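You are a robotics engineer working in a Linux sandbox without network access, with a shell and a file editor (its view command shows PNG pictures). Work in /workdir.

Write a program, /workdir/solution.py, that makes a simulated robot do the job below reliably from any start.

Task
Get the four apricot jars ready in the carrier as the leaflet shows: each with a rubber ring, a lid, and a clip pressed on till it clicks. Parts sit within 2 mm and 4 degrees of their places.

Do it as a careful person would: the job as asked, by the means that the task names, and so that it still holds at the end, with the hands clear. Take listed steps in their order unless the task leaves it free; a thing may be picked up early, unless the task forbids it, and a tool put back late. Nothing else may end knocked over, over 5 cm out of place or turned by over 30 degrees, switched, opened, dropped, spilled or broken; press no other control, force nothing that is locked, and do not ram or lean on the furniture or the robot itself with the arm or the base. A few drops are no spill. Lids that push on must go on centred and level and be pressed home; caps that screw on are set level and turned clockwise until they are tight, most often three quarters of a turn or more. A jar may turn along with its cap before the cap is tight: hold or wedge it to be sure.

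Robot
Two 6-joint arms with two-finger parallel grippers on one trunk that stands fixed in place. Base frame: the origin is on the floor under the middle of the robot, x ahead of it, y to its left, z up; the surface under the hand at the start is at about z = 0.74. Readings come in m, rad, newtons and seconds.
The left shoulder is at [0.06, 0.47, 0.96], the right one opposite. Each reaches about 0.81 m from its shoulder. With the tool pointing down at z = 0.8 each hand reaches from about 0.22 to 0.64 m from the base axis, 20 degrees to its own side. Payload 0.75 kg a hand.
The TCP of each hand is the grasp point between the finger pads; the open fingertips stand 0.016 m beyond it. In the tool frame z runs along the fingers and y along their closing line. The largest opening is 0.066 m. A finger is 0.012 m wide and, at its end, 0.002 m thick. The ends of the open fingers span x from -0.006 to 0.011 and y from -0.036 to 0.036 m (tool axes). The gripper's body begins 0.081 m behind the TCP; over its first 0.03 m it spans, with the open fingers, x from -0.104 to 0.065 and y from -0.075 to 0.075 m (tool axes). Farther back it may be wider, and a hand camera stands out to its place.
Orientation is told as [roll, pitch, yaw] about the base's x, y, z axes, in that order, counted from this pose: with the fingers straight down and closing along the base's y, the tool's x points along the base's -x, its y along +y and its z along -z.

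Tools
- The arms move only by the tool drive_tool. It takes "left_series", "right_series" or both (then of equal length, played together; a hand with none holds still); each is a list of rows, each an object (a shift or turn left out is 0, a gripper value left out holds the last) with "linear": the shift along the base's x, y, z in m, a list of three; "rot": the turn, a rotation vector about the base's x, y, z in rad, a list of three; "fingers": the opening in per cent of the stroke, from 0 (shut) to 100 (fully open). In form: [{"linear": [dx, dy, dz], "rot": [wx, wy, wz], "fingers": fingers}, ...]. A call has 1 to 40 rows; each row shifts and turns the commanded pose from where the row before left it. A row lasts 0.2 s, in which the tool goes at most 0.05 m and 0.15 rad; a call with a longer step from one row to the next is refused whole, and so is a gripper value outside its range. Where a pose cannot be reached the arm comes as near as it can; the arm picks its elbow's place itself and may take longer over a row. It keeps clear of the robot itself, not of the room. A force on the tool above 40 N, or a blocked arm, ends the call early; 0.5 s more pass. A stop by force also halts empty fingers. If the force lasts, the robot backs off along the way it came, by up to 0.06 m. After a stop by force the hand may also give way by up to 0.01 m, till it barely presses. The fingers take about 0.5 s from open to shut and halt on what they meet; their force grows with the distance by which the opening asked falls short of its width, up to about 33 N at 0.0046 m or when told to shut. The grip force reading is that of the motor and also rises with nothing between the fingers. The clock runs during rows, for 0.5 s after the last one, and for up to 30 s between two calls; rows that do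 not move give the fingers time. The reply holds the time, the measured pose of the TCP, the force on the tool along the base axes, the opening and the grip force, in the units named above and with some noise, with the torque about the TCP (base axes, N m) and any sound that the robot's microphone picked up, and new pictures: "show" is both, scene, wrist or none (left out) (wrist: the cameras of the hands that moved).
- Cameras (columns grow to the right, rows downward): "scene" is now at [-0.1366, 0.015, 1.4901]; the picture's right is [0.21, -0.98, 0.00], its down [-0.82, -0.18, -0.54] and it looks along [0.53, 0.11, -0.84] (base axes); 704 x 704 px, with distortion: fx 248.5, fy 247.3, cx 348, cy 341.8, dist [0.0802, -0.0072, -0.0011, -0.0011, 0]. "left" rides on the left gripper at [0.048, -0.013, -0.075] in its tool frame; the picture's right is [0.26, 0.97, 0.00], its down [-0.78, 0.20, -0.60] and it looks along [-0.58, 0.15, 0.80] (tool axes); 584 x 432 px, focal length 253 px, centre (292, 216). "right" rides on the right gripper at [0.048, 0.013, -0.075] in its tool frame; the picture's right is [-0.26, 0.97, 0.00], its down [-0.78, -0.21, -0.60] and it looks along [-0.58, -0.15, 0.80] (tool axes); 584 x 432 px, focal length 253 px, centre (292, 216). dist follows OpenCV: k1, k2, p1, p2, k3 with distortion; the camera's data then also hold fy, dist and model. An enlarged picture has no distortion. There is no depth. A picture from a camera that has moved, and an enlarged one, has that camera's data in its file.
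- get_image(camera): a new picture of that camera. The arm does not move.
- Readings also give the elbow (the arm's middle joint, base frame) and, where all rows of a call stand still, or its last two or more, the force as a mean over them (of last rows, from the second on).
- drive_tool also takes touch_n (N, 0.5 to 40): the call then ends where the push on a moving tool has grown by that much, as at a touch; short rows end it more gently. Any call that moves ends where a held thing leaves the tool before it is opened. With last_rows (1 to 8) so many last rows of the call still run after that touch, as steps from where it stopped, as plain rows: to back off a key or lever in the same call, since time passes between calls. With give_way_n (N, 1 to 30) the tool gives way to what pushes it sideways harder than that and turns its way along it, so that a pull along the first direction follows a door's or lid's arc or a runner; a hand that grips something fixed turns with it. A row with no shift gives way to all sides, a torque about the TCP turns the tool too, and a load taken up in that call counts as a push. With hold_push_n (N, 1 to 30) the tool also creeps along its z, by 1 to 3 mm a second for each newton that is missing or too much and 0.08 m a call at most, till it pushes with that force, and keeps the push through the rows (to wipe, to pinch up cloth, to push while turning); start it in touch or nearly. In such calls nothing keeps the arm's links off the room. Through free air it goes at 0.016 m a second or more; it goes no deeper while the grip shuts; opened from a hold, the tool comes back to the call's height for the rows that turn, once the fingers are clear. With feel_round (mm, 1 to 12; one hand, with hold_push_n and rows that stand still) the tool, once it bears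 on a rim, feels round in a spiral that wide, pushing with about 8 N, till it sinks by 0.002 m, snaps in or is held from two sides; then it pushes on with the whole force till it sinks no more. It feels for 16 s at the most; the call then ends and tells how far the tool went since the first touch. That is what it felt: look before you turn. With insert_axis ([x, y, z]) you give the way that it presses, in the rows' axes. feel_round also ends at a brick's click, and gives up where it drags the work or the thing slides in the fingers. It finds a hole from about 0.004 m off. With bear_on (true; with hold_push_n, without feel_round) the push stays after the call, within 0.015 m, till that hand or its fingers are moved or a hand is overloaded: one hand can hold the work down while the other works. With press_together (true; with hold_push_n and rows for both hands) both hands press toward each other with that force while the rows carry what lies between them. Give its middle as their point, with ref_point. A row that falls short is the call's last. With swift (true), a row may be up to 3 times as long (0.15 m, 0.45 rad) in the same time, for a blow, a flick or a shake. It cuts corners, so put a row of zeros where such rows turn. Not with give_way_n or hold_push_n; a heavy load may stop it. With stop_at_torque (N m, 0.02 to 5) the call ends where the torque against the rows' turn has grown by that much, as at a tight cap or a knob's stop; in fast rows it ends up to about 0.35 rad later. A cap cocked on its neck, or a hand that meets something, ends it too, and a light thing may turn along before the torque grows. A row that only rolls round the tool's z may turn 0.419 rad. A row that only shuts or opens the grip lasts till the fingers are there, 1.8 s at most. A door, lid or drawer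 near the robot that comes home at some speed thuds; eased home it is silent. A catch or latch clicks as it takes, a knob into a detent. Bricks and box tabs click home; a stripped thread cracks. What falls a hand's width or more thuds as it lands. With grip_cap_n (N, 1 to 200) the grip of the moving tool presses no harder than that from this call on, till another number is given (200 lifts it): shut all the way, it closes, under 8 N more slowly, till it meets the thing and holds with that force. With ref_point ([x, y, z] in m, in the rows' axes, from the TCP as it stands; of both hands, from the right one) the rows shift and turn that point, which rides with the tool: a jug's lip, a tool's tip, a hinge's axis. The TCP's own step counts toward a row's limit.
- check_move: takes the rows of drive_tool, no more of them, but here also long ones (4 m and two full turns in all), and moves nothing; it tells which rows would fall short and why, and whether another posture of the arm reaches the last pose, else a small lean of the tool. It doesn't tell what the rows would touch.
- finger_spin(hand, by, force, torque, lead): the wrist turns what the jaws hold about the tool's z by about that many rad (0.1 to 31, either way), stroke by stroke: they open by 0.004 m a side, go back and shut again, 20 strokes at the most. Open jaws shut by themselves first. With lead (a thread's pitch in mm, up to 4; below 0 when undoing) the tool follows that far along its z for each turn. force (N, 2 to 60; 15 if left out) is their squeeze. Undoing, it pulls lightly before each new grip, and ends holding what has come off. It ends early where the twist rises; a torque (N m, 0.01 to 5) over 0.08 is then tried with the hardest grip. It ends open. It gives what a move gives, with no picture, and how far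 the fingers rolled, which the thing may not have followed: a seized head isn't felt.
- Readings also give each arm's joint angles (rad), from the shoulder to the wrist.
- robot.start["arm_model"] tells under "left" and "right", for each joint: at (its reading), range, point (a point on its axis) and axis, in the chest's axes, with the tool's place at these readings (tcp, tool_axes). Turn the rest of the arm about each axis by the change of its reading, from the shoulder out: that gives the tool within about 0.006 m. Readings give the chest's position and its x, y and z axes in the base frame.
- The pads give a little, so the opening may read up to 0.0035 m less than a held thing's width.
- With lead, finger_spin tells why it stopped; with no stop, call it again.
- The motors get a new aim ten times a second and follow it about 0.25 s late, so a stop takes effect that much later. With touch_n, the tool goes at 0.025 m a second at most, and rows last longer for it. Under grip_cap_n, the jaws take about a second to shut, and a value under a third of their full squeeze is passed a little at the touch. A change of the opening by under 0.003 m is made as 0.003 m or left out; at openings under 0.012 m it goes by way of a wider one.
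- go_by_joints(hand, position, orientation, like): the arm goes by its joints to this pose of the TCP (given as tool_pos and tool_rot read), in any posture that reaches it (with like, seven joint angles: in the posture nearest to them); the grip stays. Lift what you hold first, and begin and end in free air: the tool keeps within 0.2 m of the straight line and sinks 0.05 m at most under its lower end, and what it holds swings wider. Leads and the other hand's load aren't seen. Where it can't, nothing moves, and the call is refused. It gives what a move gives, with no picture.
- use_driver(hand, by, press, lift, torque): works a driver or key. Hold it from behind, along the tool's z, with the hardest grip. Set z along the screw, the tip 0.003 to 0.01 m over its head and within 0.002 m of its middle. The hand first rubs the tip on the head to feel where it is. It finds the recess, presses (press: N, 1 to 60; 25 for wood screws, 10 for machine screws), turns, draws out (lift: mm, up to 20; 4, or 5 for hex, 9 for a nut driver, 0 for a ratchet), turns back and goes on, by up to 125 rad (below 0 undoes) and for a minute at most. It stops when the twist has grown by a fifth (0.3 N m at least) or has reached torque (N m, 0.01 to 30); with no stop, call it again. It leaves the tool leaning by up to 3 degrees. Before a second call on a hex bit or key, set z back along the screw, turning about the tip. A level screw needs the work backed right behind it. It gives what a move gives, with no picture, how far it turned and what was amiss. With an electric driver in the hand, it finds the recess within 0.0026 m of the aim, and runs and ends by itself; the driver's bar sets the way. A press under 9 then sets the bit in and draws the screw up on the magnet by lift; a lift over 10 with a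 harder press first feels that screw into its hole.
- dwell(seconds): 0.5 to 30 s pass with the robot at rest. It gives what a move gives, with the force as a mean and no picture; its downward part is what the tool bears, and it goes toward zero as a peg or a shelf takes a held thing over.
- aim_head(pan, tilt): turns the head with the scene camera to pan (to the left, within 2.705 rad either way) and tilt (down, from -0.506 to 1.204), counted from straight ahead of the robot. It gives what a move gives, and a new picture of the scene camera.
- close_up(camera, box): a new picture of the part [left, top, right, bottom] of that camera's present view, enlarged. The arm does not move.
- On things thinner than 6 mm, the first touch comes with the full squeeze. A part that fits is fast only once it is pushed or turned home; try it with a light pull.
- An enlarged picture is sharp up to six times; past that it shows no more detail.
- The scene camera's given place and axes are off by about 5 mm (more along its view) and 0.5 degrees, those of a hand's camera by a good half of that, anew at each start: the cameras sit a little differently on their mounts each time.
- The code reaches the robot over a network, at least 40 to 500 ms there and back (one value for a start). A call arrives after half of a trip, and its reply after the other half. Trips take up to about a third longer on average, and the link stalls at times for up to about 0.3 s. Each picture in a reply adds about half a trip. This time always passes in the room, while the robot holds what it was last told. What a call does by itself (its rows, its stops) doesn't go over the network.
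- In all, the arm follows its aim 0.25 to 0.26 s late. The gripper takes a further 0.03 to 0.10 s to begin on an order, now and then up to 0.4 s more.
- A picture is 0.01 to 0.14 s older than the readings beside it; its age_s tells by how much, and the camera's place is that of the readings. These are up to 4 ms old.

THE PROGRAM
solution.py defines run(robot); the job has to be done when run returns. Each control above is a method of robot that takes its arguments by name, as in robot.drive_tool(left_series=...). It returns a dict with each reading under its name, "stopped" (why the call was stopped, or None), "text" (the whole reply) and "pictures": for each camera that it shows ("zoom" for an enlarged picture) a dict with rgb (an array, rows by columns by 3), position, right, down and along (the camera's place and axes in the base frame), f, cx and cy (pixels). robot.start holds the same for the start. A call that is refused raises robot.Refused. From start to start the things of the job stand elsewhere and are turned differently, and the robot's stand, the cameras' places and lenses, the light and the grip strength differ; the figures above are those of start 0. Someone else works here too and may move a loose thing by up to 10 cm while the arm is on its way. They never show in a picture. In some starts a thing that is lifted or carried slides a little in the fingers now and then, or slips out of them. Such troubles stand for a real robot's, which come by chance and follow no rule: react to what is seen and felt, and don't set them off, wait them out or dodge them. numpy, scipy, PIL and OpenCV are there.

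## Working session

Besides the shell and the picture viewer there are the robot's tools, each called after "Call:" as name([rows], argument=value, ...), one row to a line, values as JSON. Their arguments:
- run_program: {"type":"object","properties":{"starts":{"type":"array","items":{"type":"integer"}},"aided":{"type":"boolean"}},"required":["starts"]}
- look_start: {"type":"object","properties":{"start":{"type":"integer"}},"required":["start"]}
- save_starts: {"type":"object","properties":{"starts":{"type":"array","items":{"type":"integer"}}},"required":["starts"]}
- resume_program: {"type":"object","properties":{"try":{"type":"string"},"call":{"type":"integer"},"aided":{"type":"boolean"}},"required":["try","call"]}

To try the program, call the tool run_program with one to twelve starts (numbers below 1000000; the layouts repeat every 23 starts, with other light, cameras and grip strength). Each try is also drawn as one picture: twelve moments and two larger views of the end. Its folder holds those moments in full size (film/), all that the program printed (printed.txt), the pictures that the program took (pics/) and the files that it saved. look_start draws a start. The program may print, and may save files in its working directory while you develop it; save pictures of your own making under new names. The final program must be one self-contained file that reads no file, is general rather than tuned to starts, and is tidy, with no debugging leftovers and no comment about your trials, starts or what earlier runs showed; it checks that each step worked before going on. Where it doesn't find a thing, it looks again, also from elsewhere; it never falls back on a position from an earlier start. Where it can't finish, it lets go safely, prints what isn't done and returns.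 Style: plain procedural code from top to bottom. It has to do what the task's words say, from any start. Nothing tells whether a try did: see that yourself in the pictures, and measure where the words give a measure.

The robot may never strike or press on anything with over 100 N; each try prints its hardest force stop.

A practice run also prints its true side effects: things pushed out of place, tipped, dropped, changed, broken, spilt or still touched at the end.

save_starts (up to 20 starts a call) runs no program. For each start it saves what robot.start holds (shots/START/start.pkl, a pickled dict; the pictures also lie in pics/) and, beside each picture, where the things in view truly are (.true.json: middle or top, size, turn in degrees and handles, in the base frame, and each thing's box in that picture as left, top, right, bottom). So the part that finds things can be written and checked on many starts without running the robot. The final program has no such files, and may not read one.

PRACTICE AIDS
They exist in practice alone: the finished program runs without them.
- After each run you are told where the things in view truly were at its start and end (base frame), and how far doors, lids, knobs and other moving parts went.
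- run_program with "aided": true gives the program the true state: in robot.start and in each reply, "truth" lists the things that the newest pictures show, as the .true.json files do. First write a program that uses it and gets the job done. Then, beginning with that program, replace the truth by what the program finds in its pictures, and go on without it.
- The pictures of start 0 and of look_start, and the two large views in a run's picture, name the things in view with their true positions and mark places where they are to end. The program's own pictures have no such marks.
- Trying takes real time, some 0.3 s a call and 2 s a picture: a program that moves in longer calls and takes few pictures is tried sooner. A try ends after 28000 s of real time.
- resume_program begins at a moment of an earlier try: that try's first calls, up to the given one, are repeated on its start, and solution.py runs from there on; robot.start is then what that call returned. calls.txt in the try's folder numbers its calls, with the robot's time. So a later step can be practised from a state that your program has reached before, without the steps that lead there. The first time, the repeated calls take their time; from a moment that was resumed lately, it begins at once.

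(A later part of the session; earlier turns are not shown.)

```bash
cd /workdir; cat src/i_work.py
```

```text
# ---------------------------------------------------------------- measuring from close by

def look_at(s, arm, point, size, subject=None, then=None):
    """A close view from a hand's camera of what lies within a distance of a point."""
    q, gaze = looking_postures(s, arm, point[None], 0.075 + 2 * size + np.array([0, 0.04, 0.09]), 0.01)
    if not len(q):
        raise Mishap("the %s arm cannot look there" % arm["hand"])
    eyes = (tool_at(arm, q) @ mount(arm))[:, :3, 3]
    marks = point + 0.6 * min(size, 0.04) * spokes(6)
    rays = marks[:, None] + np.linspace(0.2, 1, 14)[:, None] * (eyes[:, None, None] - marks[:, None])
    blocked = (rays[..., 2] < relief_of(s, subject)[cells_of(rays)][..., 0]).any(2).mean(1)
    costs = (posture_costs(q) + 8 * blocked + 25 * (gaze[:, 2] + 0.87) ** 2 + 10 * np.linalg.norm(eyes - point, axis=1)
             + 0.15 * np.abs(q - (arm["q"] if then is None else then)).sum(1))
    travel(s, arm, q[costs.argmin()], STROKE)
    return hand_view(s, arm, around(point, size + 0.012))


def measured(view, kind, guesses, slack):
    """The pose near one of some guesses that suits a view best, and its merit.

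    A round part that seems to lie nearly level is taken as level, unless that suits the view less well.
    """
    pose = max((refined(view, kind, guess, slack) for guess in guesses), key=lambda pose: merit(view, kind, pose))
    best, axis = merit(view, kind, pose), pose[:3, 2]
    true_axis = unit(axis * ([0, 0, 1] if abs(axis[2]) > 0.7 else [1, 1, 0]))
    if kind != "clip" and axis @ true_axis > np.cos(6 * DEG):
        level = nudged(pose, np.r_[0, 0, 0, np.cross(axis, true_axis)])
        level = fit_pose([view], KINDS[kind]["shape"], level, [0.003] * 3 + [1e-4, 1e-4, 0.05], (5, 3, 2, 1.5, 1.5))[0]
        if merit(view, kind, level) > best - 0.04:
            return level, max(best, merit(view, kind, level))
    return pose, best


def remeasure(s, view, thing, widely):
    """Measures a thing in a close view, also trying other ways to lie if asked; False if it is not there."""
    kind, view, guesses = thing["kind"], screened(s, view, thing), [thing["pose"]]
    if widely:
        cell = max(2, round(0.0013 * pixels_per_metre(view, centre_of(thing))))
        others = sweep(view, kind, body_of(thing)[:, 2].min(), around(centre_of(thing), 0.014), cell)
        guesses += [pose for pose in others if overlap(thing, {"kind": kind, "pose": pose})][:6]
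    pose, quality = measured(view, kind, guesses, 1.5 if widely else 1)
    note("see", kind, "%.2f" % quality, "moved", mm(centre_of(dict(thing, pose=pose)) - centre_of(thing)), vs(s, dict(thing, pose=pose)), shot(view, kind, pose))
    if quality > 0.42:
        thing["pose"] = pose
    return quality > 0.42


def measure_hold(s, arm, view):
    """Measures how the hand holds its load; False if the view does not show it."""
    kind, guess = arm["load"]["kind"], view["tool"] @ arm["hold"]
    pose = max((refined(view, kind, guess, slack) for slack in (0.7, 2, 4)), key=lambda pose: merit(view, kind, pose))
    note("hold", kind, "%.2f" % merit(view, kind, pose), mm(gap(arm["hold"], inv(view["tool"]) @ pose)), vs(s, dict(arm["load"], pose=pose)), shot(view, kind, pose))
    if merit(view, kind, pose) < 0.38:
        return False
    arm["hold"], arm["load"]["pose"] = inv(view["tool"]) @ pose, pose
    return True


def potted_jar_shape(eye):
    outline = jar_shape(eye)
    return outline[outline[:, 2] > POCKET_DEPTH + 0.008]


def shift_stack(s, pocket, step):
    for thing in s["things"]:
        if thing["pocket"] == pocket:
            thing["pose"] = shift(*step[:2]) @ thing["pose"]


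def follow_stack(s, view, pocket):
    """Measures where a jar stands in its pocket, by its lid if it has one, as far as the view shows it."""
    part = seated(s, "lid", pocket) or seated(s, "jar", pocket)
    shape = lid_shape if part["kind"] == "lid" else potted_jar_shape
    view, spread = screened(s, view, part), np.array([0.0015, 0.0015, 0.0003, 1e-3, 1e-3, 1e-4])
    cell = max(2, round(0.001 * pixels_per_metre(view, centre_of(part))))
    pose = search_pose(view, shape, part["pose"], centre_of(part), spread, (cell, (cell + 1) // 2, 1))
    pose, _, share, hits = fit_pose([view], shape, pose, spread, (3, 2, 1.5), part["pose"])
    note("base", part["kind"], "%.2f" % share, hits, mm(pose[:3, 3] - part["pose"][:3, 3]), vs(s, dict(part, pose=pose)), shot(view, "base " + part["kind"], pose))
    if share > 0.45 and hits >= 30:
        shift_stack(s, pocket, pose[:3, 3] - part["pose"][:3, 3])


def search_around(s, kind):
    """Looks over the table with the hands' cameras until a missing part of a kind is found."""
    x, y = grid((-0.2, -0.07, 0.06, 0.19), np.arange(-0.4, 0.5, 0.16))
    points = carry(s["board"], np.c_[x, y, 0 * x])
    for point in sorted(points, key=lambda point: np.linalg.norm(point - s["last seen"])):
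        arm = s["left" if point[1] > 0 else "right"]
        use_only(s, arm)
        view = look_at(s, arm, point, 0.11)
        view = hiding(view, [carry(s["leaflet"], LEAFLET_CORNERS)] + [body_of(thing)[::9] for thing in s["things"]])
        known = len(s["things"])
        discover(s, view, kind, around(point, 0.13), 3)
        if len(s["things"]) > known:
            return


def use_only(s, arm):
    for hand in HANDS:
        if s[hand] is not arm:
            park(s, s[hand])


# ---------------------------------------------------------------- taking and setting down

def gripping(arm):
    """Whether the opening fits the load. A clip's leg is too thin to tell."""
    kind = arm["load"]["kind"]
    if kind == "clip" and arm["release"] == NARROW:
        return arm["opening"] < 0.003
    return -0.0045 < arm["opening"] - KINDS[kind]["width"] < 0.004


def hover_over(plan):
    """The planned tool pose, lifted until the fingertips are just above the thing."""
    tips = carry(plan["tool"], hand_body(plan["grip"]["opening"])[:16])
    return lifted(plan["tool"], body_of(plan["thing"])[:, 2].max() + 0.005 - tips[:, 2].min())


def grasp(s, plan):
    """Comes down around a thing and shuts the fingers on it."""
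    arm, thing, grip = plan["arm"], plan["thing"], plan["grip"]
    model, hold = KINDS[thing["kind"]], inv(grip["tool"])
    thing["failed"][plan["choice"]] += 2
    depth = 0.0005 if thing["kind"] == "ring" else 0
    if not (land(s, arm, hover_over(plan), PAD, 0.001, 0.002) and land(s, arm, lifted(plan["tool"], -depth), PAD, 0.0008, 0.0011)):
        raise Mishap("the fingers do not come down around the " + thing["kind"])
    set_fingers(s, arm, 0)
    note("shut", last(arm), mm(gap(plan["tool"], tool_now(arm))))
    arm.update(load=thing, hold=hold, origin=thing["pose"], release=grip["opening"], push=-model["weight"],
               push_at=carry(hold, model["centre"])[0])
    if not gripping(arm):
        let_go(s, arm)
        raise Mishap("the fingers missed the " + thing["kind"])


def let_go(s, arm):
    relax(s, arm)
    set_fingers(s, arm, arm["release"])
    arm["load"] = None
    withdraw(s, arm)


def pick(s, plan):
    """Makes sure that a thing is still there, takes it with the planned grip and lifts it clear."""
    arm, thing = plan["arm"], plan["thing"]
    relative = inv(thing["pose"]) @ plan["tool"]
    approach(s, arm, hover_over(plan), plan["grip"]["opening"])
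    if not remeasure(s, hand_view(s, arm, around(centre_of(thing), KINDS[thing["kind"]]["size"] + 0.004)), thing, False):
        raise Mishap("the %s is no longer there" % thing["kind"])
    if apart(plan["tool"], thing["pose"] @ relative) > 0.006:
        raise Mishap("the %s has moved" % thing["kind"])
    grasp(s, dict(plan, tool=thing["pose"] @ relative))
    haul(s, arm)
    withdraw(s, arm)


def way_down(s, arm, relief, goal, pocket):
    """The best poses by which the load can come to a goal, and what speaks against them."""
    kind = arm["load"]["kind"]
    versions = (levelled(kind, goal) @ SPINS[kind])[:, None]
    ways = shift(0, 0, [0.02, 0.008, 0.001]) @ versions if pocket is None else versions @ WAYS_ON[kind]
    costs = tool_costs(arm, relief, shift(0, 0, 0.002) @ ways[:, -1] @ inv(arm["hold"]), arm["release"], burden(arm))
    return ways[costs.argmin()], costs.min()


def line_up(s, arm, goal, pocket):
    """Carries the load over its goal, measures both there, and gives the tool's poses on the way down."""
    thing, relief = arm["load"], relief_of(s, arm["load"])
    model, on_jar = KINDS[thing["kind"]], pocket is not None and thing["kind"] != "jar"
    for _ in range(3):
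        way, cost = way_down(s, arm, relief, goal, pocket)
        if np.isinf(cost):
            raise Mishap("the %s cannot be set down there as it is held" % thing["kind"])
        approach(s, arm, way[0] @ inv(arm["hold"]))
        points = [around(carry(way[0], model["centre"])[0], model["size"] + 0.004)] + [around(goal[:3, 3], 0.038)] * on_jar
        hold, view = arm["hold"], hand_view(s, arm, np.vstack(points))
        if not (gripping(arm) and measure_hold(s, arm, view)):
            raise Mishap("the %s is not seen in the hand" % thing["kind"])
        if apart(hold, arm["hold"]) < 0.006:
            break
    if on_jar:
        follow_stack(s, hiding(view, [body_of(thing)[::9]] * (thing["kind"] != "ring")), pocket)
        way = shift(*seat_pose(s, thing["kind"], pocket)[:3, 3] - goal[:3, 3]) @ way
    tools = way @ inv(arm["hold"])
    tools[-1, 2, 3] += np.clip(0.001 - clearance(relief, tools[-1:], hand_body(arm["release"]))[0, 0], 0, 0.004)
    return tools


def deliver(s, arm, goal, pocket):
    """Sets the load down at a goal: its seat in a pocket, or a place on the table."""
    thing, tools = arm["load"], line_up(s, arm, goal, pocket)
    snaps = pocket is not None and thing["kind"] == "clip"
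    steps = tools[:-1] if snaps else tools
    for count, tool in enumerate(steps, 1):
        across, upright = (0.0005, 0.001) if count == len(steps) and pocket is not None else (0.001, 0.002)
        if not land(s, arm, tool, arm["hold"][:3, 3], across, upright):
            raise Mishap("the %s does not go into its place" % thing["kind"])
    note("at goal", mm(carry(tool_now(arm), arm["hold"][:3, 3])[0] - carry(tool, arm["hold"][:3, 3])[0]), last(arm))
    thing.update(pose=goal.copy(), failed=0 * thing["failed"])
    s["heard"] = ""
    if snaps:
        press_home(s, arm, tools[-1], arm["hold"][:3, 3], 26)
    let_go(s, arm)


def press_home(s, arm, tool, point, most):
    """Presses down with a point of the tool's frame, harder and harder, until a clip clicks."""
    arm["push_at"] = point
    try:
        glide(s, arm, tool)
        for force in (3, *range(6, most + 1, 4)):
            if "snap" not in s["heard"]:
                bear_down(s, arm, joints_for(arm, shift(0, 0, -0.001) @ tool), force)
                note("press", force, mm(carry(tool_now(arm), point)[0] - carry(tool, point)[0]), last(arm), quiet="snap" not in s["heard"] and force < 22)
    except Mishap as mishap:
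        print("The press ended early:", mishap)


def press_again(s, clip):
    """Presses a clip that is on its jar, but has not clicked, with the tips of the shut fingers."""
    relief = relief_of(s)
    tools = ((clip["pose"] @ turns(24))[:, None] @ np.array([tip_grip(0 * Z, tilt) for tilt in LEANS])).reshape(-1, 4, 4)
    costs = np.array([tool_costs(s[hand], relief, shift(0, 0, 0.002) @ tools, 0, 0) for hand in HANDS])
    if np.isinf(costs.min()):
        raise Mishap("no fingertip reaches the clip")
    hand, which = np.unravel_index(costs.argmin(), costs.shape)
    arm, tool = s[HANDS[hand]], tools[which]
    tip = carry(inv(tool), clip["pose"][:3, 3])[0]
    use_only(s, arm)
    approach(s, arm, lifted(tool, 0.012), 0)
    if land(s, arm, lifted(tool, 0.004), tip, 0.0007, 0.0015):
        press_home(s, arm, tool, tip, 46)
    relax(s, arm)
    withdraw(s, arm)
    return arm


def recentre(s, jar):
    """Shifts a jar, with all that is on it, to the middle of its pocket; gives the arm that did it, if one can."""
    plan = plan_hop(s, [jar], jar["pocket"])
    if plan is None or plan["pocket"] is None:
        return None
    arm, pocket = plan["arm"], jar["pocket"]
    use_only(s, arm)
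    approach(s, arm, hover_over(plan), STROKE)
    grasp(s, plan)
    try:
        shift_stack(s, pocket, tool_now(arm)[:3, 1] * -carry(inv(tool_now(arm)), centre_of(jar))[0, 1])
        follow_stack(s, hand_view(s, arm, around(jar["pose"][:3, 3] + 0.07 * Z, 0.045)), pocket)
        step = (seat_pose(s, "jar", pocket) - jar["pose"])[:3, 3]
        foot_place = carry(inv(tool_now(arm)), jar["pose"][:3, 3])[0]
        land(s, arm, shift(*step[:2], 0.001) @ tool_now(arm), foot_place, 0.0004, 0.0012)
        shift_stack(s, pocket, carry(tool_now(arm), foot_place)[0] - jar["pose"][:3, 3])
        note("recentred", mm(step), mm((seat_pose(s, "jar", pocket) - jar["pose"])[:3, 3]))
    finally:
        let_go(s, arm)
    return arm


def put_back(s, arm):
    """Sets the load down where it came from or, where it is held too differently for that, on the table."""
    thing, relief = arm["load"], relief_of(s, arm["load"])
    arm["push"] = -burden(arm)
    haul(s, arm)
    withdraw(s, arm)
    way, cost = way_down(s, arm, relief, arm["origin"], None)
    if np.isinf(cost):
        goals = stopovers(s, relief, thing["kind"], tool_now(arm) @ arm["hold"])
        way, cost = min([(way, cost)] + [way_down(s, arm, relief, goal, None) for goal in goals], key=lambda pair: pair[1])
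    tools = way @ inv(arm["hold"])
    approach(s, arm, tools[0])
    glide(s, arm, tools[-1])
    thing["pose"] = way[-1]
    let_go(s, arm)


def recover(s):
    """Empties the hands after a mishap, and parks them by a high way, since things may have moved."""
    for arm in (s[hand] for hand in HANDS if s[hand]["load"] is not None):
        set_fingers(s, arm, 0)
        if gripping(arm):
            put_back(s, arm)
        else:
            s["last seen"] = tool_now(arm)[:3, 3]
            forget(s, arm["load"])
            arm.update(load=None, push=0.0)
    for hand in HANDS:
        s[hand]["trim"] = np.zeros(6)
        park(s, s[hand], s["board"][2, 3] + 0.115)


# ---------------------------------------------------------------- the job

def next_plan(s, kind, pocket):
    """Finds the parts of a kind, measures the handiest from close by, and plans its next move."""
    use_only(s, None)
    survey(s)
    loose = [thing for thing in of_kind(s, kind) if thing["pocket"] is None]
    if not loose:
        s["mirages"] = []
        search_around(s, kind)
        loose = [thing for thing in of_kind(s, kind) if thing["pocket"] is None]
    if not loose:
        raise Mishap("no %s is found" % kind)
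    in_the_way = [thing for thing in loose if overlap(thing, {"kind": kind, "pose": seat_pose(s, kind, pocket)})]
    plan = plan_hop(s, in_the_way or loose, pocket)
    thing = plan["thing"] if plan else loose[0]
    arm = plan["arm"] if plan else s["left" if centre_of(thing)[1] > 0 else "right"]
    use_only(s, arm)
    s["last seen"] = centre_of(thing)
    view = look_at(s, arm, centre_of(thing), KINDS[kind]["size"], thing, plan and joints_for(arm, plan["tool"]))
    if not remeasure(s, view, thing, True):
        forget(s, thing)
        s["mirages"].append(thing)
        raise Mishap("the %s is not where it seemed to be" % kind)
    plan = plan_hop(s, [thing], pocket)
    if plan is None:
        raise Mishap("no grip reaches the " + kind)
    return plan


def off_seat(s, thing, pocket):
    """How far a part is from its seat sideways and in height, and by what angle."""
    miss = thing["pose"][:3, 3] - seat_pose(s, thing["kind"], pocket)[:3, 3]
    turn = np.arcsin(abs(thing["pose"][:3, 0] @ s["board"][:3, 0])) * (thing["kind"] == "clip")
    return np.hypot(*miss[:2]), abs(miss[2]), np.hypot(turn, np.arccos(min(1, thing["pose"][2, 2])))


def inspect(s, arm, thing, pocket):
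    """Measures a part that was put on its seat, and the jar under it."""
    kind = thing["kind"]
    view = look_at(s, arm, centre_of(thing), KINDS[kind]["size"] + 0.015, thing)
    thing.update(pocket=None, clicked=kind == "clip" and "snap" in s["heard"])
    if not (remeasure(s, view, thing, False) or thing["clicked"] or remeasure(s, view, thing, True)):
        forget(s, thing)
        raise Mishap("the %s is not where it was put" % kind)
    if kind in ("ring", "clip"):
        follow_stack(s, hiding(view, [body_of(thing)[::9]] * (kind == "clip")), pocket)
    across, upright, angle = off_seat(s, thing, pocket)
    if across > 0.005 or upright > 0.0025 + 0.004 * (kind == "clip") or angle > 5 * DEG:
        note("BAD SEAT", kind, pocket, mm([across, upright]), angle / DEG, "TRUE", true_seat(s, kind, pocket))
        if not thing["clicked"]:
            raise Mishap("the %s does not sit right" % kind)
    thing["pocket"] = pocket
    if kind == "jar":
        thing["pose"][2, 3] = seat_pose(s, kind, pocket)[2, 3]
        follow_stack(s, view, pocket)
        board = fit_pose([screened(s, view)], board_shape, s["board"], [0.001] * 3 + [0.002] * 3, (5, 3, 2, 1.5))[0]
        shift_stack(s, pocket, (carry(s["board"], POCKETS[pocket]) - carry(board, POCKETS[pocket]))[0] / 2)
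        note("board", mm(gap(s["board"], board)), shot(screened(s, view), "board", board))
    note("SEAT", kind, pocket, mm((thing["pose"] - seat_pose(s, kind, pocket))[:3, 3]), "angle %.1f" % (angle / DEG), "jar", mm((seated(s, "jar", pocket)["pose"] - seat_pose(s, "jar", pocket))[:2, 3]), "TRUE", true_seat(s, kind, pocket), "jar", true_seat(s, "jar", pocket))


def make_good(s, arm, thing, pocket, allowed):
    """Checks a part on its seat, and sets right what is amiss: a clip that has not clicked, a jar that is off centre."""
    kind = thing["kind"]
    for _ in range(4):
        inspect(s, arm, thing, pocket)
        jar = seated(s, "jar", pocket)
        if kind == "lid" and off_seat(s, thing, pocket)[0] > allowed:
            thing["pocket"] = None
            raise Mishap("the lid is off centre")
        if kind == "clip" and not thing["clicked"]:
            arm = press_again(s, thing)
        elif off_seat(s, jar, pocket)[0] > allowed + 0.0004 * (kind != "jar"):
            arm = recentre(s, jar)
        else:
            return
        if arm is None:
            return


def bring(s, kind, pocket):
    """Brings a part of a kind to its seat in a pocket; False if that fails time after time."""
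    troubled = False
    for attempt in range(14):
        try:
            if troubled:
                recover(s)
            troubled, thing, arm = False, seated(s, kind, pocket), s["left" if POCKETS[pocket][1] > 0 else "right"]
            if thing is None:
                plan = next_plan(s, kind, pocket)
                thing, arm = plan["thing"], plan["arm"]
                note("PLAN", kind, pocket, where(s, thing), arm["hand"], *plan["choice"][1:], "tilt %.0f cost %.1f" % (np.arccos(-plan["tool"][2, 2]) / DEG, plan["cost"]), "seat" if plan["pocket"] is not None else where(s, dict(thing, pose=plan["goal"])))
                use_only(s, arm)
                pick(s, plan)
                deliver(s, arm, plan["goal"], plan["pocket"])
                thing["pocket"] = plan["pocket"]
            if thing["pocket"] is not None:
                make_good(s, arm, thing, pocket, min(0.0012 + 0.0001 * attempt, 0.0018))
                return True
        except Mishap as mishap:
            print("Trying again:", mishap)
            troubled = True
    return False


def begin(robot):
    s = {"robot": robot, "heard": "", "things": [], "mirages": []}
    s["scene"] = new_view(robot.start["pictures"]["scene"], stated_pose(robot.start["pictures"]["scene"]))
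    for hand in HANDS:
        s[hand] = dict(new_arm(robot.start, hand), lens=new_view(robot.start["pictures"][hand], np.eye(4)))
    take_readings(s, robot.start)
    for hand in HANDS:
        regain_aim(s, s[hand])
        move(s, s[hand], [park_joints(hand)])
    return s


def prepare(s):
    if not find_board(s):
        raise Mishap("the carrier is not found")
    s["last seen"] = s["board"][:3, 3]
    survey(s)
    for hand in HANDS:
        if not (calibrate(s, s[hand], 14) or calibrate(s, s[hand], 24)):
            raise Mishap("the %s arm could not be calibrated" % hand)
        s[hand]["doubt"] = 0.005
        park(s, s[hand])
```

```bash
cd /workdir; cat src/f_scene.py src/e_shapes.py
```

```text
# ---------------------------------------------------------------- the relief: how high things stand over the table

RELIEF_CORNER, RELIEF_SIZE = np.array([0.1, -0.8]), np.array([600, 1070])
PLATFORM_EDGE = np.array([0.19, 0, 0.92])
MARGINS = (0.0015, 0.0045, 0.012, 0.027)
NEAR, WIDE = 2, 3


def cells_of(points):
    cells = ((points[..., :2] - RELIEF_CORNER) / CELL).astype(np.int32).clip(0, RELIEF_SIZE - 1)
    return cells[..., 0], cells[..., 1]


def heaped(heights, bodies):
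    for points in bodies:
        np.maximum.at(heights, cells_of(points), points[:, 2].astype(np.float32))
    return heights


def body_of(thing):
    return carry(thing["pose"], KINDS[thing["kind"]]["body"])


def centre_of(thing):
    return carry(thing["pose"], KINDS[thing["kind"]]["centre"])[0]


def relief_of(s, without=None, floor=0.0):
    """The heights of all but one thing, widened by each of the margins."""
    heights = heaped(np.maximum(s["ground"], floor), [body_of(thing) for thing in s["things"] if thing is not without])
    discs = [cv2.getStructuringElement(cv2.MORPH_ELLIPSE, (2 * round(margin / CELL) + 1,) * 2) for margin in MARGINS]
    return np.stack([cv2.dilate(heights, disc) for disc in discs], -1)


def clearance(relief, poses, points):
    """How far a body stays above the relief at each pose, for each of the margins."""
    parts = np.array_split(poses, 1 + len(poses) * len(points) // 100000)
    return np.vstack([(world[..., 2:] - relief[cells_of(world)]).min(1) for world in (carry(part, points) for part in parts)])


def rested(s, thing, eye):
    """The thing's pose, slid along the line of sight until it rests on the ground."""
    way = unit(centre_of(thing) - eye)
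    poses = shift(*np.outer(way, np.arange(-0.04, 0.0401, 0.001))) @ thing["pose"]
    free = clearance(s["ground"][..., None], poses, KINDS[thing["kind"]]["body"][::5])[:, 0] > -0.001
    return poses[np.flatnonzero(free)[-1]] if free.any() and not free[-1] else thing["pose"]


# ---------------------------------------------------------------- finding the board and what stands around it

TABLE_GUESS = 0.74
SURVEYED = np.array([[x, y, z] for x, z in ((-0.29, 0), (0.30, 0.06)) for y in (-0.52, 0.60)])


def plan_view(view, height):
    """A view laid flat at a height: the logarithms of red, green and blue, and the place of each relief cell."""
    places = np.stack(grid(*[low + (np.arange(0, size, 2) + 1) * CELL for low, size in zip(RELIEF_CORNER, RELIEF_SIZE)],
                           [height]), -1).reshape(*RELIEF_SIZE // 2, 3)
    return *cv2.split(np.log(sample(view["image"], project(view, places)) + 5)), places


def turn_head(s, point):
    way = point - s["scene"]["pose"][:3, 3]
    picture = command(s, "aim_head", pan=float(np.arctan2(way[1], way[0])),
                      tilt=float(np.arctan2(-way[2], np.hypot(*way[:2]))))["pictures"]["scene"]
    s["scene"] = new_view(picture, stated_pose(picture))


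def carrier_guess(s):
    """The middle of the dark green patch of the carrier's size that lies within the arms' reach."""
    red, green, blue, places = plan_view(s["scene"], TABLE_GUESS + 0.02)
    greenness = cv2.blur(np.clip(green - 0.75 * red - 0.25 * blue, 0, 0.4), (60, 60))
    greenness *= (np.abs(places[..., :2] - [0.52, 0]) < [0.28, 0.5]).all(-1)
    return places[np.unravel_index(greenness.argmax(), greenness.shape)] * [1, 1, 0] + (TABLE_GUESS - TABLE) * Z


def search_level(view, shape, pose, steps, cell):
    """The best of a grid of level shifts and turns of a pose."""
    x, y, yaw = grid(*[np.arange(-count, count + 1) * step for step, count in steps])
    poses = shift(*(pose[:3, 3] + np.c_[x, y, 0 * x]).T) @ spin(2, yaw) @ shift(*-pose[:3, 3]) @ pose
    return poses[score_poses(view, outline_in(view, shape, pose, 200), poses, cell).argmax()]


def find_board(s):
    """Finds the board, and corrects the scene camera so that the board lies level in it."""
    for aim in ([0.55, 0, TABLE_GUESS], [0.55, 0.25, TABLE_GUESS], [0.55, -0.25, TABLE_GUESS]):
        turn_head(s, np.array(aim))
        board = shift(*carrier_guess(s))
        wide = scene_view(s, around(board[:3, 3], 0.44))
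        board = search_level(wide, board_shape, board, [(0.007, 7), (0.007, 7), (2 * DEG, 8)], 4)
        board = search_level(wide, board_shape, board, [(0.002, 5), (0.002, 5), (0.5 * DEG, 5)], 2)
        spread = [0.01] * 3 + [0.02] * 3
        board = fit_pose([wide], board_shape, board, spread, (5, 4, 3, 2))[0]
        board, _, share, _ = fit_pose([stitched_view(s, carry(board, SURVEYED))], board_shape, board, spread, (4, 3, 2, 1.5, 1.5))
        if share > 0.4:
            s["board"] = shift(*board[:3, 3]) @ spin(2, np.arctan2(board[1, 0], board[0, 0]))
            s["scene"]["pose"] = wide["pose"] = s["board"] @ inv(board) @ s["scene"]["pose"]
            s["leaflet"], s["cloth"] = find_leaflet(s, wide), find_cloth(s)
            lay_ground(s)
            return True
    return False


def find_leaflet(s, view):
    """The leaflet that leans behind the board."""
    pose = s["board"] @ shift(MAT_FAR + 0.04, 0, TABLE) @ spin(1, LEAFLET_LEAN)
    pose = search_level(view, leaflet_shape, pose, [(0.006, 6), (0.006, 25), (2 * DEG, 3)], 3)
    return fit_pose([view], leaflet_shape, pose, [0.01, 0.01, 0.0005, 0.002, 0.02, 0.05], (4, 3, 2, 1.5))[0]


def find_cloth(s):
    """Points on a heap over each large red patch on the table."""
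    table = s["board"][2, 3] + TABLE
    red, green, blue, places = plan_view(s["scene"], table)
    patch = ((red - green) - (green - blue) > 0.35).astype(np.uint8)
    patch = cv2.morphologyEx(cv2.morphologyEx(patch, cv2.MORPH_OPEN, np.ones((7, 7))), cv2.MORPH_CLOSE, np.ones((5, 5)))
    places[..., 2] += np.minimum(0.008 + 2.5 * CELL * cv2.distanceTransform(patch, cv2.DIST_L2, 3), 0.08)
    return places[patch > 0]


def lay_ground(s):
    table = np.full(RELIEF_SIZE, s["board"][2, 3] + TABLE, np.float32)
    table[:cells_of(PLATFORM_EDGE)[0]] = PLATFORM_EDGE[2]
    s["ground"] = heaped(table, [carry(s["board"], board_body()), carry(s["leaflet"], leaflet_body()), s["cloth"]])


# ---------------------------------------------------------------- finding the parts

def sweep(view, kind, height, region, cell):
    """Slides a kind of part, in all the ways it may lie, over a region of a view; gives the likely poses."""
    model, found = KINDS[kind], []
    mixes, side = mixes_of(model["shape"](Z)), max(8, round(0.09 * view["f"] / cell))
    pad = side + round(0.07 * pixels_per_metre(view, region.mean(0)) / cell)
    maps = np.where(view["hidden"][cell // 2::cell, cell // 2::cell], UNSEEN_SCORE, edge_maps(view, mixes, cell))
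    busy = maps.max(0) > 1.5 * UNSEEN_SCORE
    maps = np.pad(maps, ((0, 0), (pad, pad), (pad, pad)), constant_values=UNSEEN_SCORE)
    windows = np.lib.stride_tricks.sliding_window_view(maps, (side, side), (1, 2))
    corners = np.clip(project(view, region), 0, view["size"]) / cell
    tiles = zip(*grid(*[range(int(low), int(high), side) for low, high in zip(corners.min(0), corners.max(0))]))
    tiles = [np.array([x, y]) for x, y in tiles
             if busy[max(0, y - side // 4):y + side * 5 // 4, max(0, x - side // 4):x + side * 5 // 4].sum() > 0.7 * side]
    for lies in model["lies"]:
        lies = lies @ shift(*-model["centre"])
        lift = height - carry(lies[0], model["body"])[:, 2].min()
        for tile in tiles:
            scores = []
            for pose in shift(*point_at(view, (tile + side // 2 + 0.5) * cell, lift)) @ lies:
                layer, *places = map_places(view, outline_in(view, model["shape"], pose, 60), pose, mixes, cell)
                row, column = [np.clip(at + pad - side // 2, 0, size - 1) for at, size in zip(places, windows.shape[1:])]
                scores.append(windows[layer, row, column].sum(0, np.float32) / (255 * len(layer)))
            best, which = np.max(scores, 0), np.argmax(scores, 0)
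            found += [(best[row, column], shift(*point_at(view, (tile + [column, row] + 0.5) * cell, lift)) @ lies[which[row, column]])
                      for row, column in np.argwhere((best >= cv2.dilate(best, np.ones((7, 7)))) & (best > 0.36))]
    return [pose for _, pose in sorted(found, key=lambda item: -item[0])]


def merit(view, kind, pose):
    """How clearly a view shows a part at a pose (0 to 1)."""
    view = cropped(view, carry(pose, KINDS[kind]["centre"])[0], KINDS[kind]["size"])
    outline = outline_in(view, KINDS[kind]["shape"], pose)
    _, _, offsets, shown = match_edges(view, outline, pose, 1.5)
    share = ((np.abs(offsets) < 0.9).sum() + UNSEEN_SCORE / 255 * (len(outline) - shown)) / len(outline)
    return (share + score_poses(view, outline, pose[None], 1)[0]) / 2


def refined(view, kind, pose, slack=1.0):
    """The pose nearby that suits the view best. A round part keeps its turn about its own axis."""
    model = KINDS[kind]
    pivot = carry(pose, model["centre"])[0]
    view = cropped(view, pivot, model["size"] + 0.01 * slack)
    cell = max(2, round(0.0015 * slack * pixels_per_metre(view, pivot)))
    spread = slack * np.array([0.002] * 3 + [0.08] * 3)
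    found = search_pose(view, model["shape"], pose, pivot, spread, sorted({cell, (cell + 1) // 2, 2, 1})[::-1])
    found = fit_pose([view], model["shape"], found, 2 * spread, (2, 1.5, 1.5))[0]
    turn = inv(found) @ pose
    return found if kind == "clip" else found @ spin(2, np.arctan2(turn[1, 0] - turn[0, 1], turn[0, 0] + turn[1, 1]))


def new_thing(kind, pose):
    return {"kind": kind, "pose": pose, "pocket": None, "failed": np.zeros((len(HANDS), len(GRIPS[kind]), len(SPINS[kind])))}


def overlap(thing, other):
    return np.hypot(*(centre_of(thing) - centre_of(other))[:2]) < (0.02 if thing["kind"] == "clip" else 0.045)


def surveyed(s, point):
    place = carry(inv(s["board"]), point)[0, :2]
    return (place > SURVEYED[0, :2]).all() and (place < SURVEYED[-1, :2] - [0, 0.035]).all()


def of_kind(s, kind):
    return [thing for thing in s["things"] if thing["kind"] == kind]


def discover(s, view, kind, region, cell):
    """Adds the missing parts of a kind that a view shows, the clearest first."""
    shape, eye = KINDS[kind]["shape"], view["pose"][:3, 3]
    guesses = [{"kind": kind, "pose": pose} for pose in sweep(view, kind, s["board"][2, 3], region, cell)]
    guesses, tried = [guess for guess in guesses if surveyed(s, centre_of(guess))][:600], []
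    while len(of_kind(s, kind)) < len(POCKETS):
        rest = hiding(view, [body_of(thing)[::9] for thing in of_kind(s, kind)])
        guesses.sort(key=lambda guess: -score_poses(rest, outline_in(view, shape, guess["pose"], 60), guess["pose"][None], cell)[0])
        tried += [new_thing(kind, refined(view, kind, guess["pose"])) for guess in guesses[:16]]
        taken = of_kind(s, kind) + [mirage for mirage in s["mirages"] if mirage["kind"] == kind]
        guesses, tried = guesses[16:], [thing for thing in tried if not any(overlap(thing, other) for other in taken)]
        merits = [merit(screened(s, view, thing), kind, thing["pose"]) for thing in tried]
        if max(merits, default=0) < KINDS[kind]["least merit"]:
            break
        thing = tried.pop(np.argmax(merits))
        thing["pose"] = rested(s, thing, eye)
        s["things"].append(thing)
        note("found", kind, where(s, thing), round(max(merits), 2), quiet=not s.get("ready"))


def screened(s, view, subject=None):
    """The view with the jars that stand before a subject (or before the board) marked as hidden."""
    eye, axis = view["pose"][:3, 3], view["pose"][:3, 2]
    reach = np.inf if subject is None else np.linalg.norm(centre_of(subject) - eye)
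    return hiding(view, [body_of(jar)[::9] for jar in of_kind(s, "jar") if jar is not subject
                         and np.linalg.norm(centre_of(jar) - eye) < reach and (centre_of(jar) - eye) @ axis > 0.06
                         and not (subject and np.hypot(*(centre_of(jar) - centre_of(subject))[:2]) < 0.02)])


def follow_board(s, view):
    """Takes it into account if the board has been pushed aside."""
    spread = [0.01, 0.01, 1e-5, 1e-5, 1e-5, 0.03]
    board, _, share, _ = fit_pose([view], board_shape, s["board"], spread, (3, 2, 1.5))
    if share < 0.4:
        board = search_level(view, board_shape, s["board"], [(0.005, 22), (0.005, 22), (2 * DEG, 6)], 5)
        board, _, share, _ = fit_pose([view], board_shape, board, spread, (8, 6, 4, 3, 2, 1.5))
    if share > 0.4 and apart(s["board"], board, 0.1) > 0.0008:
        note("board moved", gap(s["board"], board))
        for thing in s["things"]:
            thing["pose"] = board @ inv(s["board"]) @ thing["pose"]
        s["board"] = board
        lay_ground(s)


def free_spots(s, view):
    """Places on the table before the board where the view shows nothing, those between the arms first."""
    edges = edge_maps(view, [ANY], 2).max(0)
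    spots = [np.array([s["board"][0, 3] - x, y, s["board"][2, 3] + TABLE]) for x in (0.18, 0.215) for y in np.arange(-0.28, 0.29, 0.07)]
    patch = np.multiply.outer(np.arange(0, 0.051, 0.002), spokes(100)).reshape(-1, 3)
    return sorted([spot for spot in spots if (sample(edges, project(view, spot + patch)[None] / 2) > 100).mean() < 0.005],
                  key=lambda spot: abs(spot[1]))


def survey(s):
    """Brings the list of things up to date with the scene camera."""
    view = stitched_view(s, carry(s["board"], SURVEYED))
    follow_board(s, screened(s, view))
    s["spots"] = free_spots(s, view)
    carrier = [0.066 * spokes(16) + pocket for pocket in POCKETS] + [0.037 * spokes(16) + pocket + POCKET_DEPTH * Z for pocket in POCKETS]
    view = hiding(view, [carry(s["leaflet"], LEAFLET_CORNERS), carry(s["board"], np.vstack(carrier))], 0.004)
    view = hiding(view, [s["cloth"] * [1, 1, 0] + (s["board"][2, 3] + TABLE) * Z] * (len(s["cloth"]) > 0), 0.008)
    view = hiding(view, [body_of(thing)[::9] for thing in s["things"] if thing["pocket"] is not None])
    for kind, model in KINDS.items():
        for thing in of_kind(s, kind):
            pose = fit_pose([view], model["shape"], thing["pose"], [0.002] * 3 + [0.05] * 3, (4, 3, 2, 1.5))[0]
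            open_view = screened(s, view, thing)
            covered = sample(open_view["hidden"], project(view, body_of(thing)[None, ::9]), cv2.INTER_NEAREST).mean()
            if thing["pocket"] is None and covered < 0.5 and merit(open_view, kind, pose) < model["least merit"]:
                note("gone", kind, where(s, thing), merit(open_view, kind, pose))
                forget(s, thing)
        if len(of_kind(s, kind)) < len(POCKETS):
            discover(s, view, kind, carry(s["board"], SURVEYED), 2)
        view = hiding(view, [body_of(thing)[::9] for thing in of_kind(s, kind)])


def forget(s, thing):
    s["things"] = [other for other in s["things"] if other is not thing]

# ---------------------------------------------------------------- the shapes of things
#
# Each thing has a shape, for finding it in pictures, and a body: points all over it, for keeping clear of it.

CELL = 0.0015


def box_body(centre, half, step=CELL):
    """Points on the top of a box."""
    return centre + np.stack(grid(*[np.linspace(-h, h, int(2 * h / step) + 2) for h in half[:2]], [half[2]]), 1)


def round_body(profile):
    """Points on the surface that a profile of radii and heights sweeps out about the z axis."""
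    rows = [np.linspace(a, b, int(np.hypot(*np.subtract(a, b)) / CELL) + 2) for a, b in zip(profile, profile[1:])]
    return np.vstack([radius * spokes(int(7 * radius / CELL) + 1) + height * Z for radius, height in np.vstack(rows)])


# The board's frame has its origin on the mat, under the middle of the carrier.
TABLE = -0.0092
MAT_NEAR, MAT_FAR, MAT_SIDE, MAT_BORDER = -0.1068, 0.1363, 0.3717, 0.007
CARRIER_HALF, POCKET_FLOOR = 0.108, 0.008
POCKETS = [np.array([x, y, POCKET_FLOOR]) for x in (0.045, -0.045) for y in (-0.045, 0.045)]
POCKET_INNER, POCKET_OUTER, POCKET_DEPTH = 0.0321, 0.0351, 0.0215
BLOCK_HALF = np.array([0.0083, 0.0193, 0.0114])
BLOCKS = [np.array([x, y, BLOCK_HALF[2]]) for x, y in ((-0.085, 0.16), (-0.085, 0.235), (-0.085, 0.31), (-0.06, -0.165))]
RAIL_HALF = np.array([0.0295, 0.0038, 0.0046])
RAILS = [np.array([x, y + side, RAIL_HALF[2]])
         for x in (0.033, 0.105) for y in (-0.165, -0.24) for side in (-0.016, 0.016)]


def pocket_shape(eye):
    return np.vstack([circle_edge(POCKET_INNER, POCKET_DEPTH, LIGHTER), circle_edge(POCKET_OUTER, POCKET_DEPTH, -LIGHTER)])


def board_shape(eye):
    corners = [(MAT_NEAR, -MAT_SIDE, 0), (MAT_NEAR, MAT_SIDE, 0), (MAT_FAR, MAT_SIDE, 0), (MAT_FAR, -MAT_SIDE, 0)]
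    edges = [line_edge(a, b, out, WARMER, 0.007)
             for a, b, out in zip(corners, corners[1:] + corners[:1], (-X, Y, X, -Y))]
    edges += [pocket_shape(eye) + np.r_[pocket, np.zeros(8)] for pocket in POCKETS]
    for centres, half in ((BLOCKS, BLOCK_HALF), (RAILS, RAIL_HALF)):
        for centre in centres:
            edges += box_edges(centre, half, eye, COOLER)
    return np.vstack(edges)


def board_body():
    wall = round_body([(POCKET_INNER + CELL, POCKET_DEPTH), (POCKET_OUTER, POCKET_DEPTH)])
    return np.vstack([box_body((MAT_NEAR + MAT_FAR) / 2 * X, [(MAT_FAR - MAT_NEAR) / 2 + MAT_BORDER, MAT_SIDE + MAT_BORDER, 0]),
                      box_body(0, [CARRIER_HALF, CARRIER_HALF, POCKET_FLOOR]), *[wall + pocket for pocket in POCKETS],
                      *[box_body(block, BLOCK_HALF) for block in BLOCKS], *[box_body(rail, RAIL_HALF) for rail in RAILS]])


# The leaflet's frame has its origin in the middle of its lower edge, with z along the card.
LEAFLET_HALF_WIDTH, LEAFLET_HEIGHT, LEAFLET_LEAN = 0.211, 0.302, 30 * DEG
LEAFLET_CORNERS = np.array([[0, y * LEAFLET_HALF_WIDTH, z * LEAFLET_HEIGHT] for y, z in ((1, 0), (-1, 0), (-1, 1), (1, 1))])


def leaflet_shape(eye):
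    return np.vstack([line_edge(LEAFLET_CORNERS[k - 1], LEAFLET_CORNERS[k], out, mix, 0.012)
                      for k, (out, mix) in enumerate(((Y, WARMER), (-Z, ANY), (-Y, WARMER), (Z, WARMER)))])


def leaflet_body():
    return box_body(LEAFLET_HEIGHT / 2 * X, [LEAFLET_HEIGHT / 2, LEAFLET_HALF_WIDTH, 0])[:, ::-1]


# A jar's and a lid's frames lie in the middle of their feet, a ring's in its centre. A clip's frame
# lies in the valley of its back, with x along its length.
JAR_RADIUS, JAR_HEIGHT, FRUIT_RADIUS, FRUIT_BOTTOM, FRUIT_TOP = 0.029, 0.098, 0.027, 0.0042, 0.072
FLANGE_RADIUS, FLANGE_TOP, LIP_RADIUS, MOUTH_RADIUS = 0.0274, 0.088, 0.021, 0.0188
RING_INNER, RING_OUTER, RING_HALF = 0.0225, 0.0275, 0.0016
LID_RADIUS, LID_FOLD, LID_BRIM, LID_HEIGHT = 0.025, 0.0261, 0.0275, 0.0106
CLIP_HALF_WIDTH, CLIP_HALF_THICKNESS = 0.0061, 0.0004
CLIP_SIDE = np.array([[6.1, 0, 0], [11, 0, 8.4], [22.1, 0, 7.9], [30, 0, 2], [30, 0, -20.3], [26.8, 0, -21.8]]) / 1000
CLIP_LINE = np.vstack([CLIP_SIDE[::-1] * [-1, 1, 1], CLIP_SIDE])


def jar_shape(eye):
    above, below, near = eye[2] > JAR_HEIGHT, eye[2] < 0, facing(eye, JAR_RADIUS)
    return np.vstack([*flank_edges(eye, FRUIT_RADIUS, 0.008, 0.066, -WARMER), *flank_edges(eye, JAR_RADIUS, 0.008, 0.068, ANY),
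                      circle_edge(FRUIT_RADIUS, FRUIT_BOTTOM, -WARMER, near != below),
                      circle_edge(FRUIT_RADIUS, FRUIT_BOTTOM, LIGHTER, near & below),
                      circle_edge(FRUIT_RADIUS, FRUIT_TOP, -WARMER, near != (eye[2] > FRUIT_TOP)),
                      circle_edge(FLANGE_RADIUS, FLANGE_TOP, ANY, near | above),
                      circle_edge(LIP_RADIUS, JAR_HEIGHT, ANY, near | above), circle_edge(MOUTH_RADIUS, JAR_HEIGHT, ANY, above)])


def ring_shape(eye):
    top = RING_HALF * np.sign(eye[2])
    return np.vstack([circle_edge(RING_OUTER, np.where(facing(eye, RING_OUTER), -top, top), -REDDER),
                      circle_edge(RING_INNER, np.where(facing(eye, RING_INNER), top, -top), REDDER)])


def lid_shape(eye):
    above, near = eye[2] > LID_HEIGHT / 2, facing(eye, LID_RADIUS)
    return np.vstack([circle_edge(LID_RADIUS, LID_HEIGHT, ANY, near | above), circle_edge(LID_FOLD, 0.0014, ANY, near & above),
                      circle_edge(LID_BRIM, 0.0, ANY, near | ~above)])


def clip_edges():
    """The edges of the clip's strip: both corners of both its rims, and the folds across it."""
    outs = np.cross(Y, unit(np.diff(CLIP_LINE, axis=0)))
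    rims = [line_edge(start + offset, end + offset, out, ANY, 0.004)
            for side in (-1, 1) for face in (-1, 1) for start, end, out in zip(CLIP_LINE, CLIP_LINE[1:], outs)
            for offset in [side * CLIP_HALF_WIDTH * Y + face * CLIP_HALF_THICKNESS * out]]
    folds = [line_edge(point - CLIP_HALF_WIDTH * Y, point + CLIP_HALF_WIDTH * Y, X + Z, ANY, 0.004) for point in CLIP_LINE]
    return np.vstack(rims + folds)


CLIP_EDGES = clip_edges()


def clip_shape(eye):
    """The strip's edges, but for those whose line of sight passes through the strip."""
    points, rays = CLIP_EDGES[:, None, :3], eye - CLIP_EDGES[:, None, :3]
    starts, spans = CLIP_LINE[:-1] - points, np.diff(CLIP_LINE, axis=0)
    crossing, on_ray, on_span = [a[..., 2] * b[..., 0] - a[..., 0] * b[..., 2] + 1e-12
                                 for a, b in ((rays, spans), (starts, spans), (starts, rays))]
    through = ((on_ray / crossing > 1e-4) & (np.abs(on_span / crossing - 0.5) < 0.5)
               & (np.abs(points[..., 1] + on_ray / crossing * rays[..., 1]) < CLIP_HALF_WIDTH))
    return np.c_[CLIP_EDGES[:, :10], ~through.any(1)]


def clip_body():
    line = np.vstack([np.linspace(a, b, int(np.linalg.norm(b - a) / CELL) + 2) for a, b in zip(CLIP_LINE, CLIP_LINE[1:])])
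    return np.vstack([line + y * Y for y in np.linspace(-CLIP_HALF_WIDTH, CLIP_HALF_WIDTH, 9)])


def turns(count, whole=2 * np.pi):
    return spin(2, np.arange(count) * whole / count)


ON_SIDE, UPSIDE_DOWN = spin(0, np.pi / 2), spin(0, np.pi)

# For each kind of part: its shape, body and centre, the ways in which it may lie about, its width in
# the fingers and its weight in newtons.
KINDS = {
    "jar": {"shape": jar_shape, "centre": 0.049 * Z, "size": 0.06, "width": 0.058, "least merit": 0.53, "weight": 2.8,
            "body": round_body([(0, 0), (JAR_RADIUS, 0), (JAR_RADIUS, 0.074), (FLANGE_RADIUS, FLANGE_TOP),
                                (LIP_RADIUS, FLANGE_TOP), (LIP_RADIUS, JAR_HEIGHT), (0, JAR_HEIGHT)]),
            "lies": [turns(1), turns(40) @ ON_SIDE]},
    "ring": {"shape": ring_shape, "centre": 0 * Z, "size": 0.033, "width": 0.005, "least merit": 0.6, "weight": 0.0,
             "body": round_body([(RING_INNER, RING_HALF), (RING_OUTER, RING_HALF), (RING_OUTER, -RING_HALF),
                                 (RING_INNER, -RING_HALF)]),
             "lies": [turns(1), turns(8) @ spin(0, 12 * DEG), turns(12) @ spin(0, 25 * DEG)]},
    "lid": {"shape": lid_shape, "centre": 0.005 * Z, "size": 0.033, "width": 0.053, "least merit": 0.66, "weight": 0.0,
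            "body": round_body([(0, 0), (LID_BRIM, 0), (LID_RADIUS, LID_HEIGHT), (0, LID_HEIGHT)]),
            "lies": [turns(1), turns(8) @ spin(0, 11 * DEG), turns(12) @ spin(0, 20 * DEG), turns(1) @ UPSIDE_DOWN]},
    "clip": {"shape": clip_shape, "centre": -0.007 * Z, "size": 0.037, "width": 0.061, "least merit": 0.55, "weight": 0.0, "body": clip_body(),
             "lies": [*[turns(36) @ spin(0, lean * DEG) for lean in (90, 72, 112)],
                      turns(18, np.pi), turns(18, np.pi) @ UPSIDE_DOWN]},
}

# Sections of a finger in the tool's frame: z, the span in x, and the span in y counted from the pad.
FINGER = np.array([[15.5, -1.5, 9, 0, 2], [0, -6, 11, 0.5, 6], [-20, -13, 12.5, 3, 15], [-40, -22, 16, 5, 24],
                   [-55, -27, 28, 6, 27], [-75, -20, 20, 7, 27]]) / 1000


def finger_corners(opening):
    return [np.array([[x, side * (opening / 2 + y), z] for z, *spans in FINGER for x in spans[:2] for y in spans[2:]])
            for side in (-1, 1)]


def prism(corners, half_width):
    """Points on the sides of a prism along y, from its corners in x and z (all in millimetres)."""
    rim = np.vstack([np.linspace(a, b, int(np.hypot(*np.subtract(a, b)) / 14) + 1, endpoint=False)
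                     for a, b in zip(corners, corners[1:] + corners[:1])])
    return np.array([[x, y, z] for x, z in rim for y in np.linspace(-half_width, half_width, half_width // 8 + 1)]) / 1000


# The gripper's rail, its motor with the wrist, its bracket and its camera, each with some room to spare.
GRIPPER = np.vstack([prism([(-25, -70), (23, -70), (23, -106), (-25, -106)], 79),
                     prism([(-40, -83), (33, -83), (37, -130), (48, -200), (0, -250), (-48, -200), (-40, -130)], 36),
                     prism([(-40, -104), (-61, -104), (-97, -84), (-115, -115), (-68, -137)], 30),
                     prism([(35, -61), (65, -61), (69, -93), (35, -97)], 30)])


def hand_body(opening):
    heights = np.r_[0.0155:-0.01:-0.004, -0.016:-0.075:-0.009]
    spans = np.transpose([np.interp(-heights, -FINGER[:, 0], FINGER[:, k]) for k in range(1, 5)])
    return np.vstack([[[x, side * (opening / 2 + y), z] for z, span in zip(heights, spans) for side in (-1, 1)
                       for x in np.linspace(*span[:2], 4) for y in span[2:]], GRIPPER])
```

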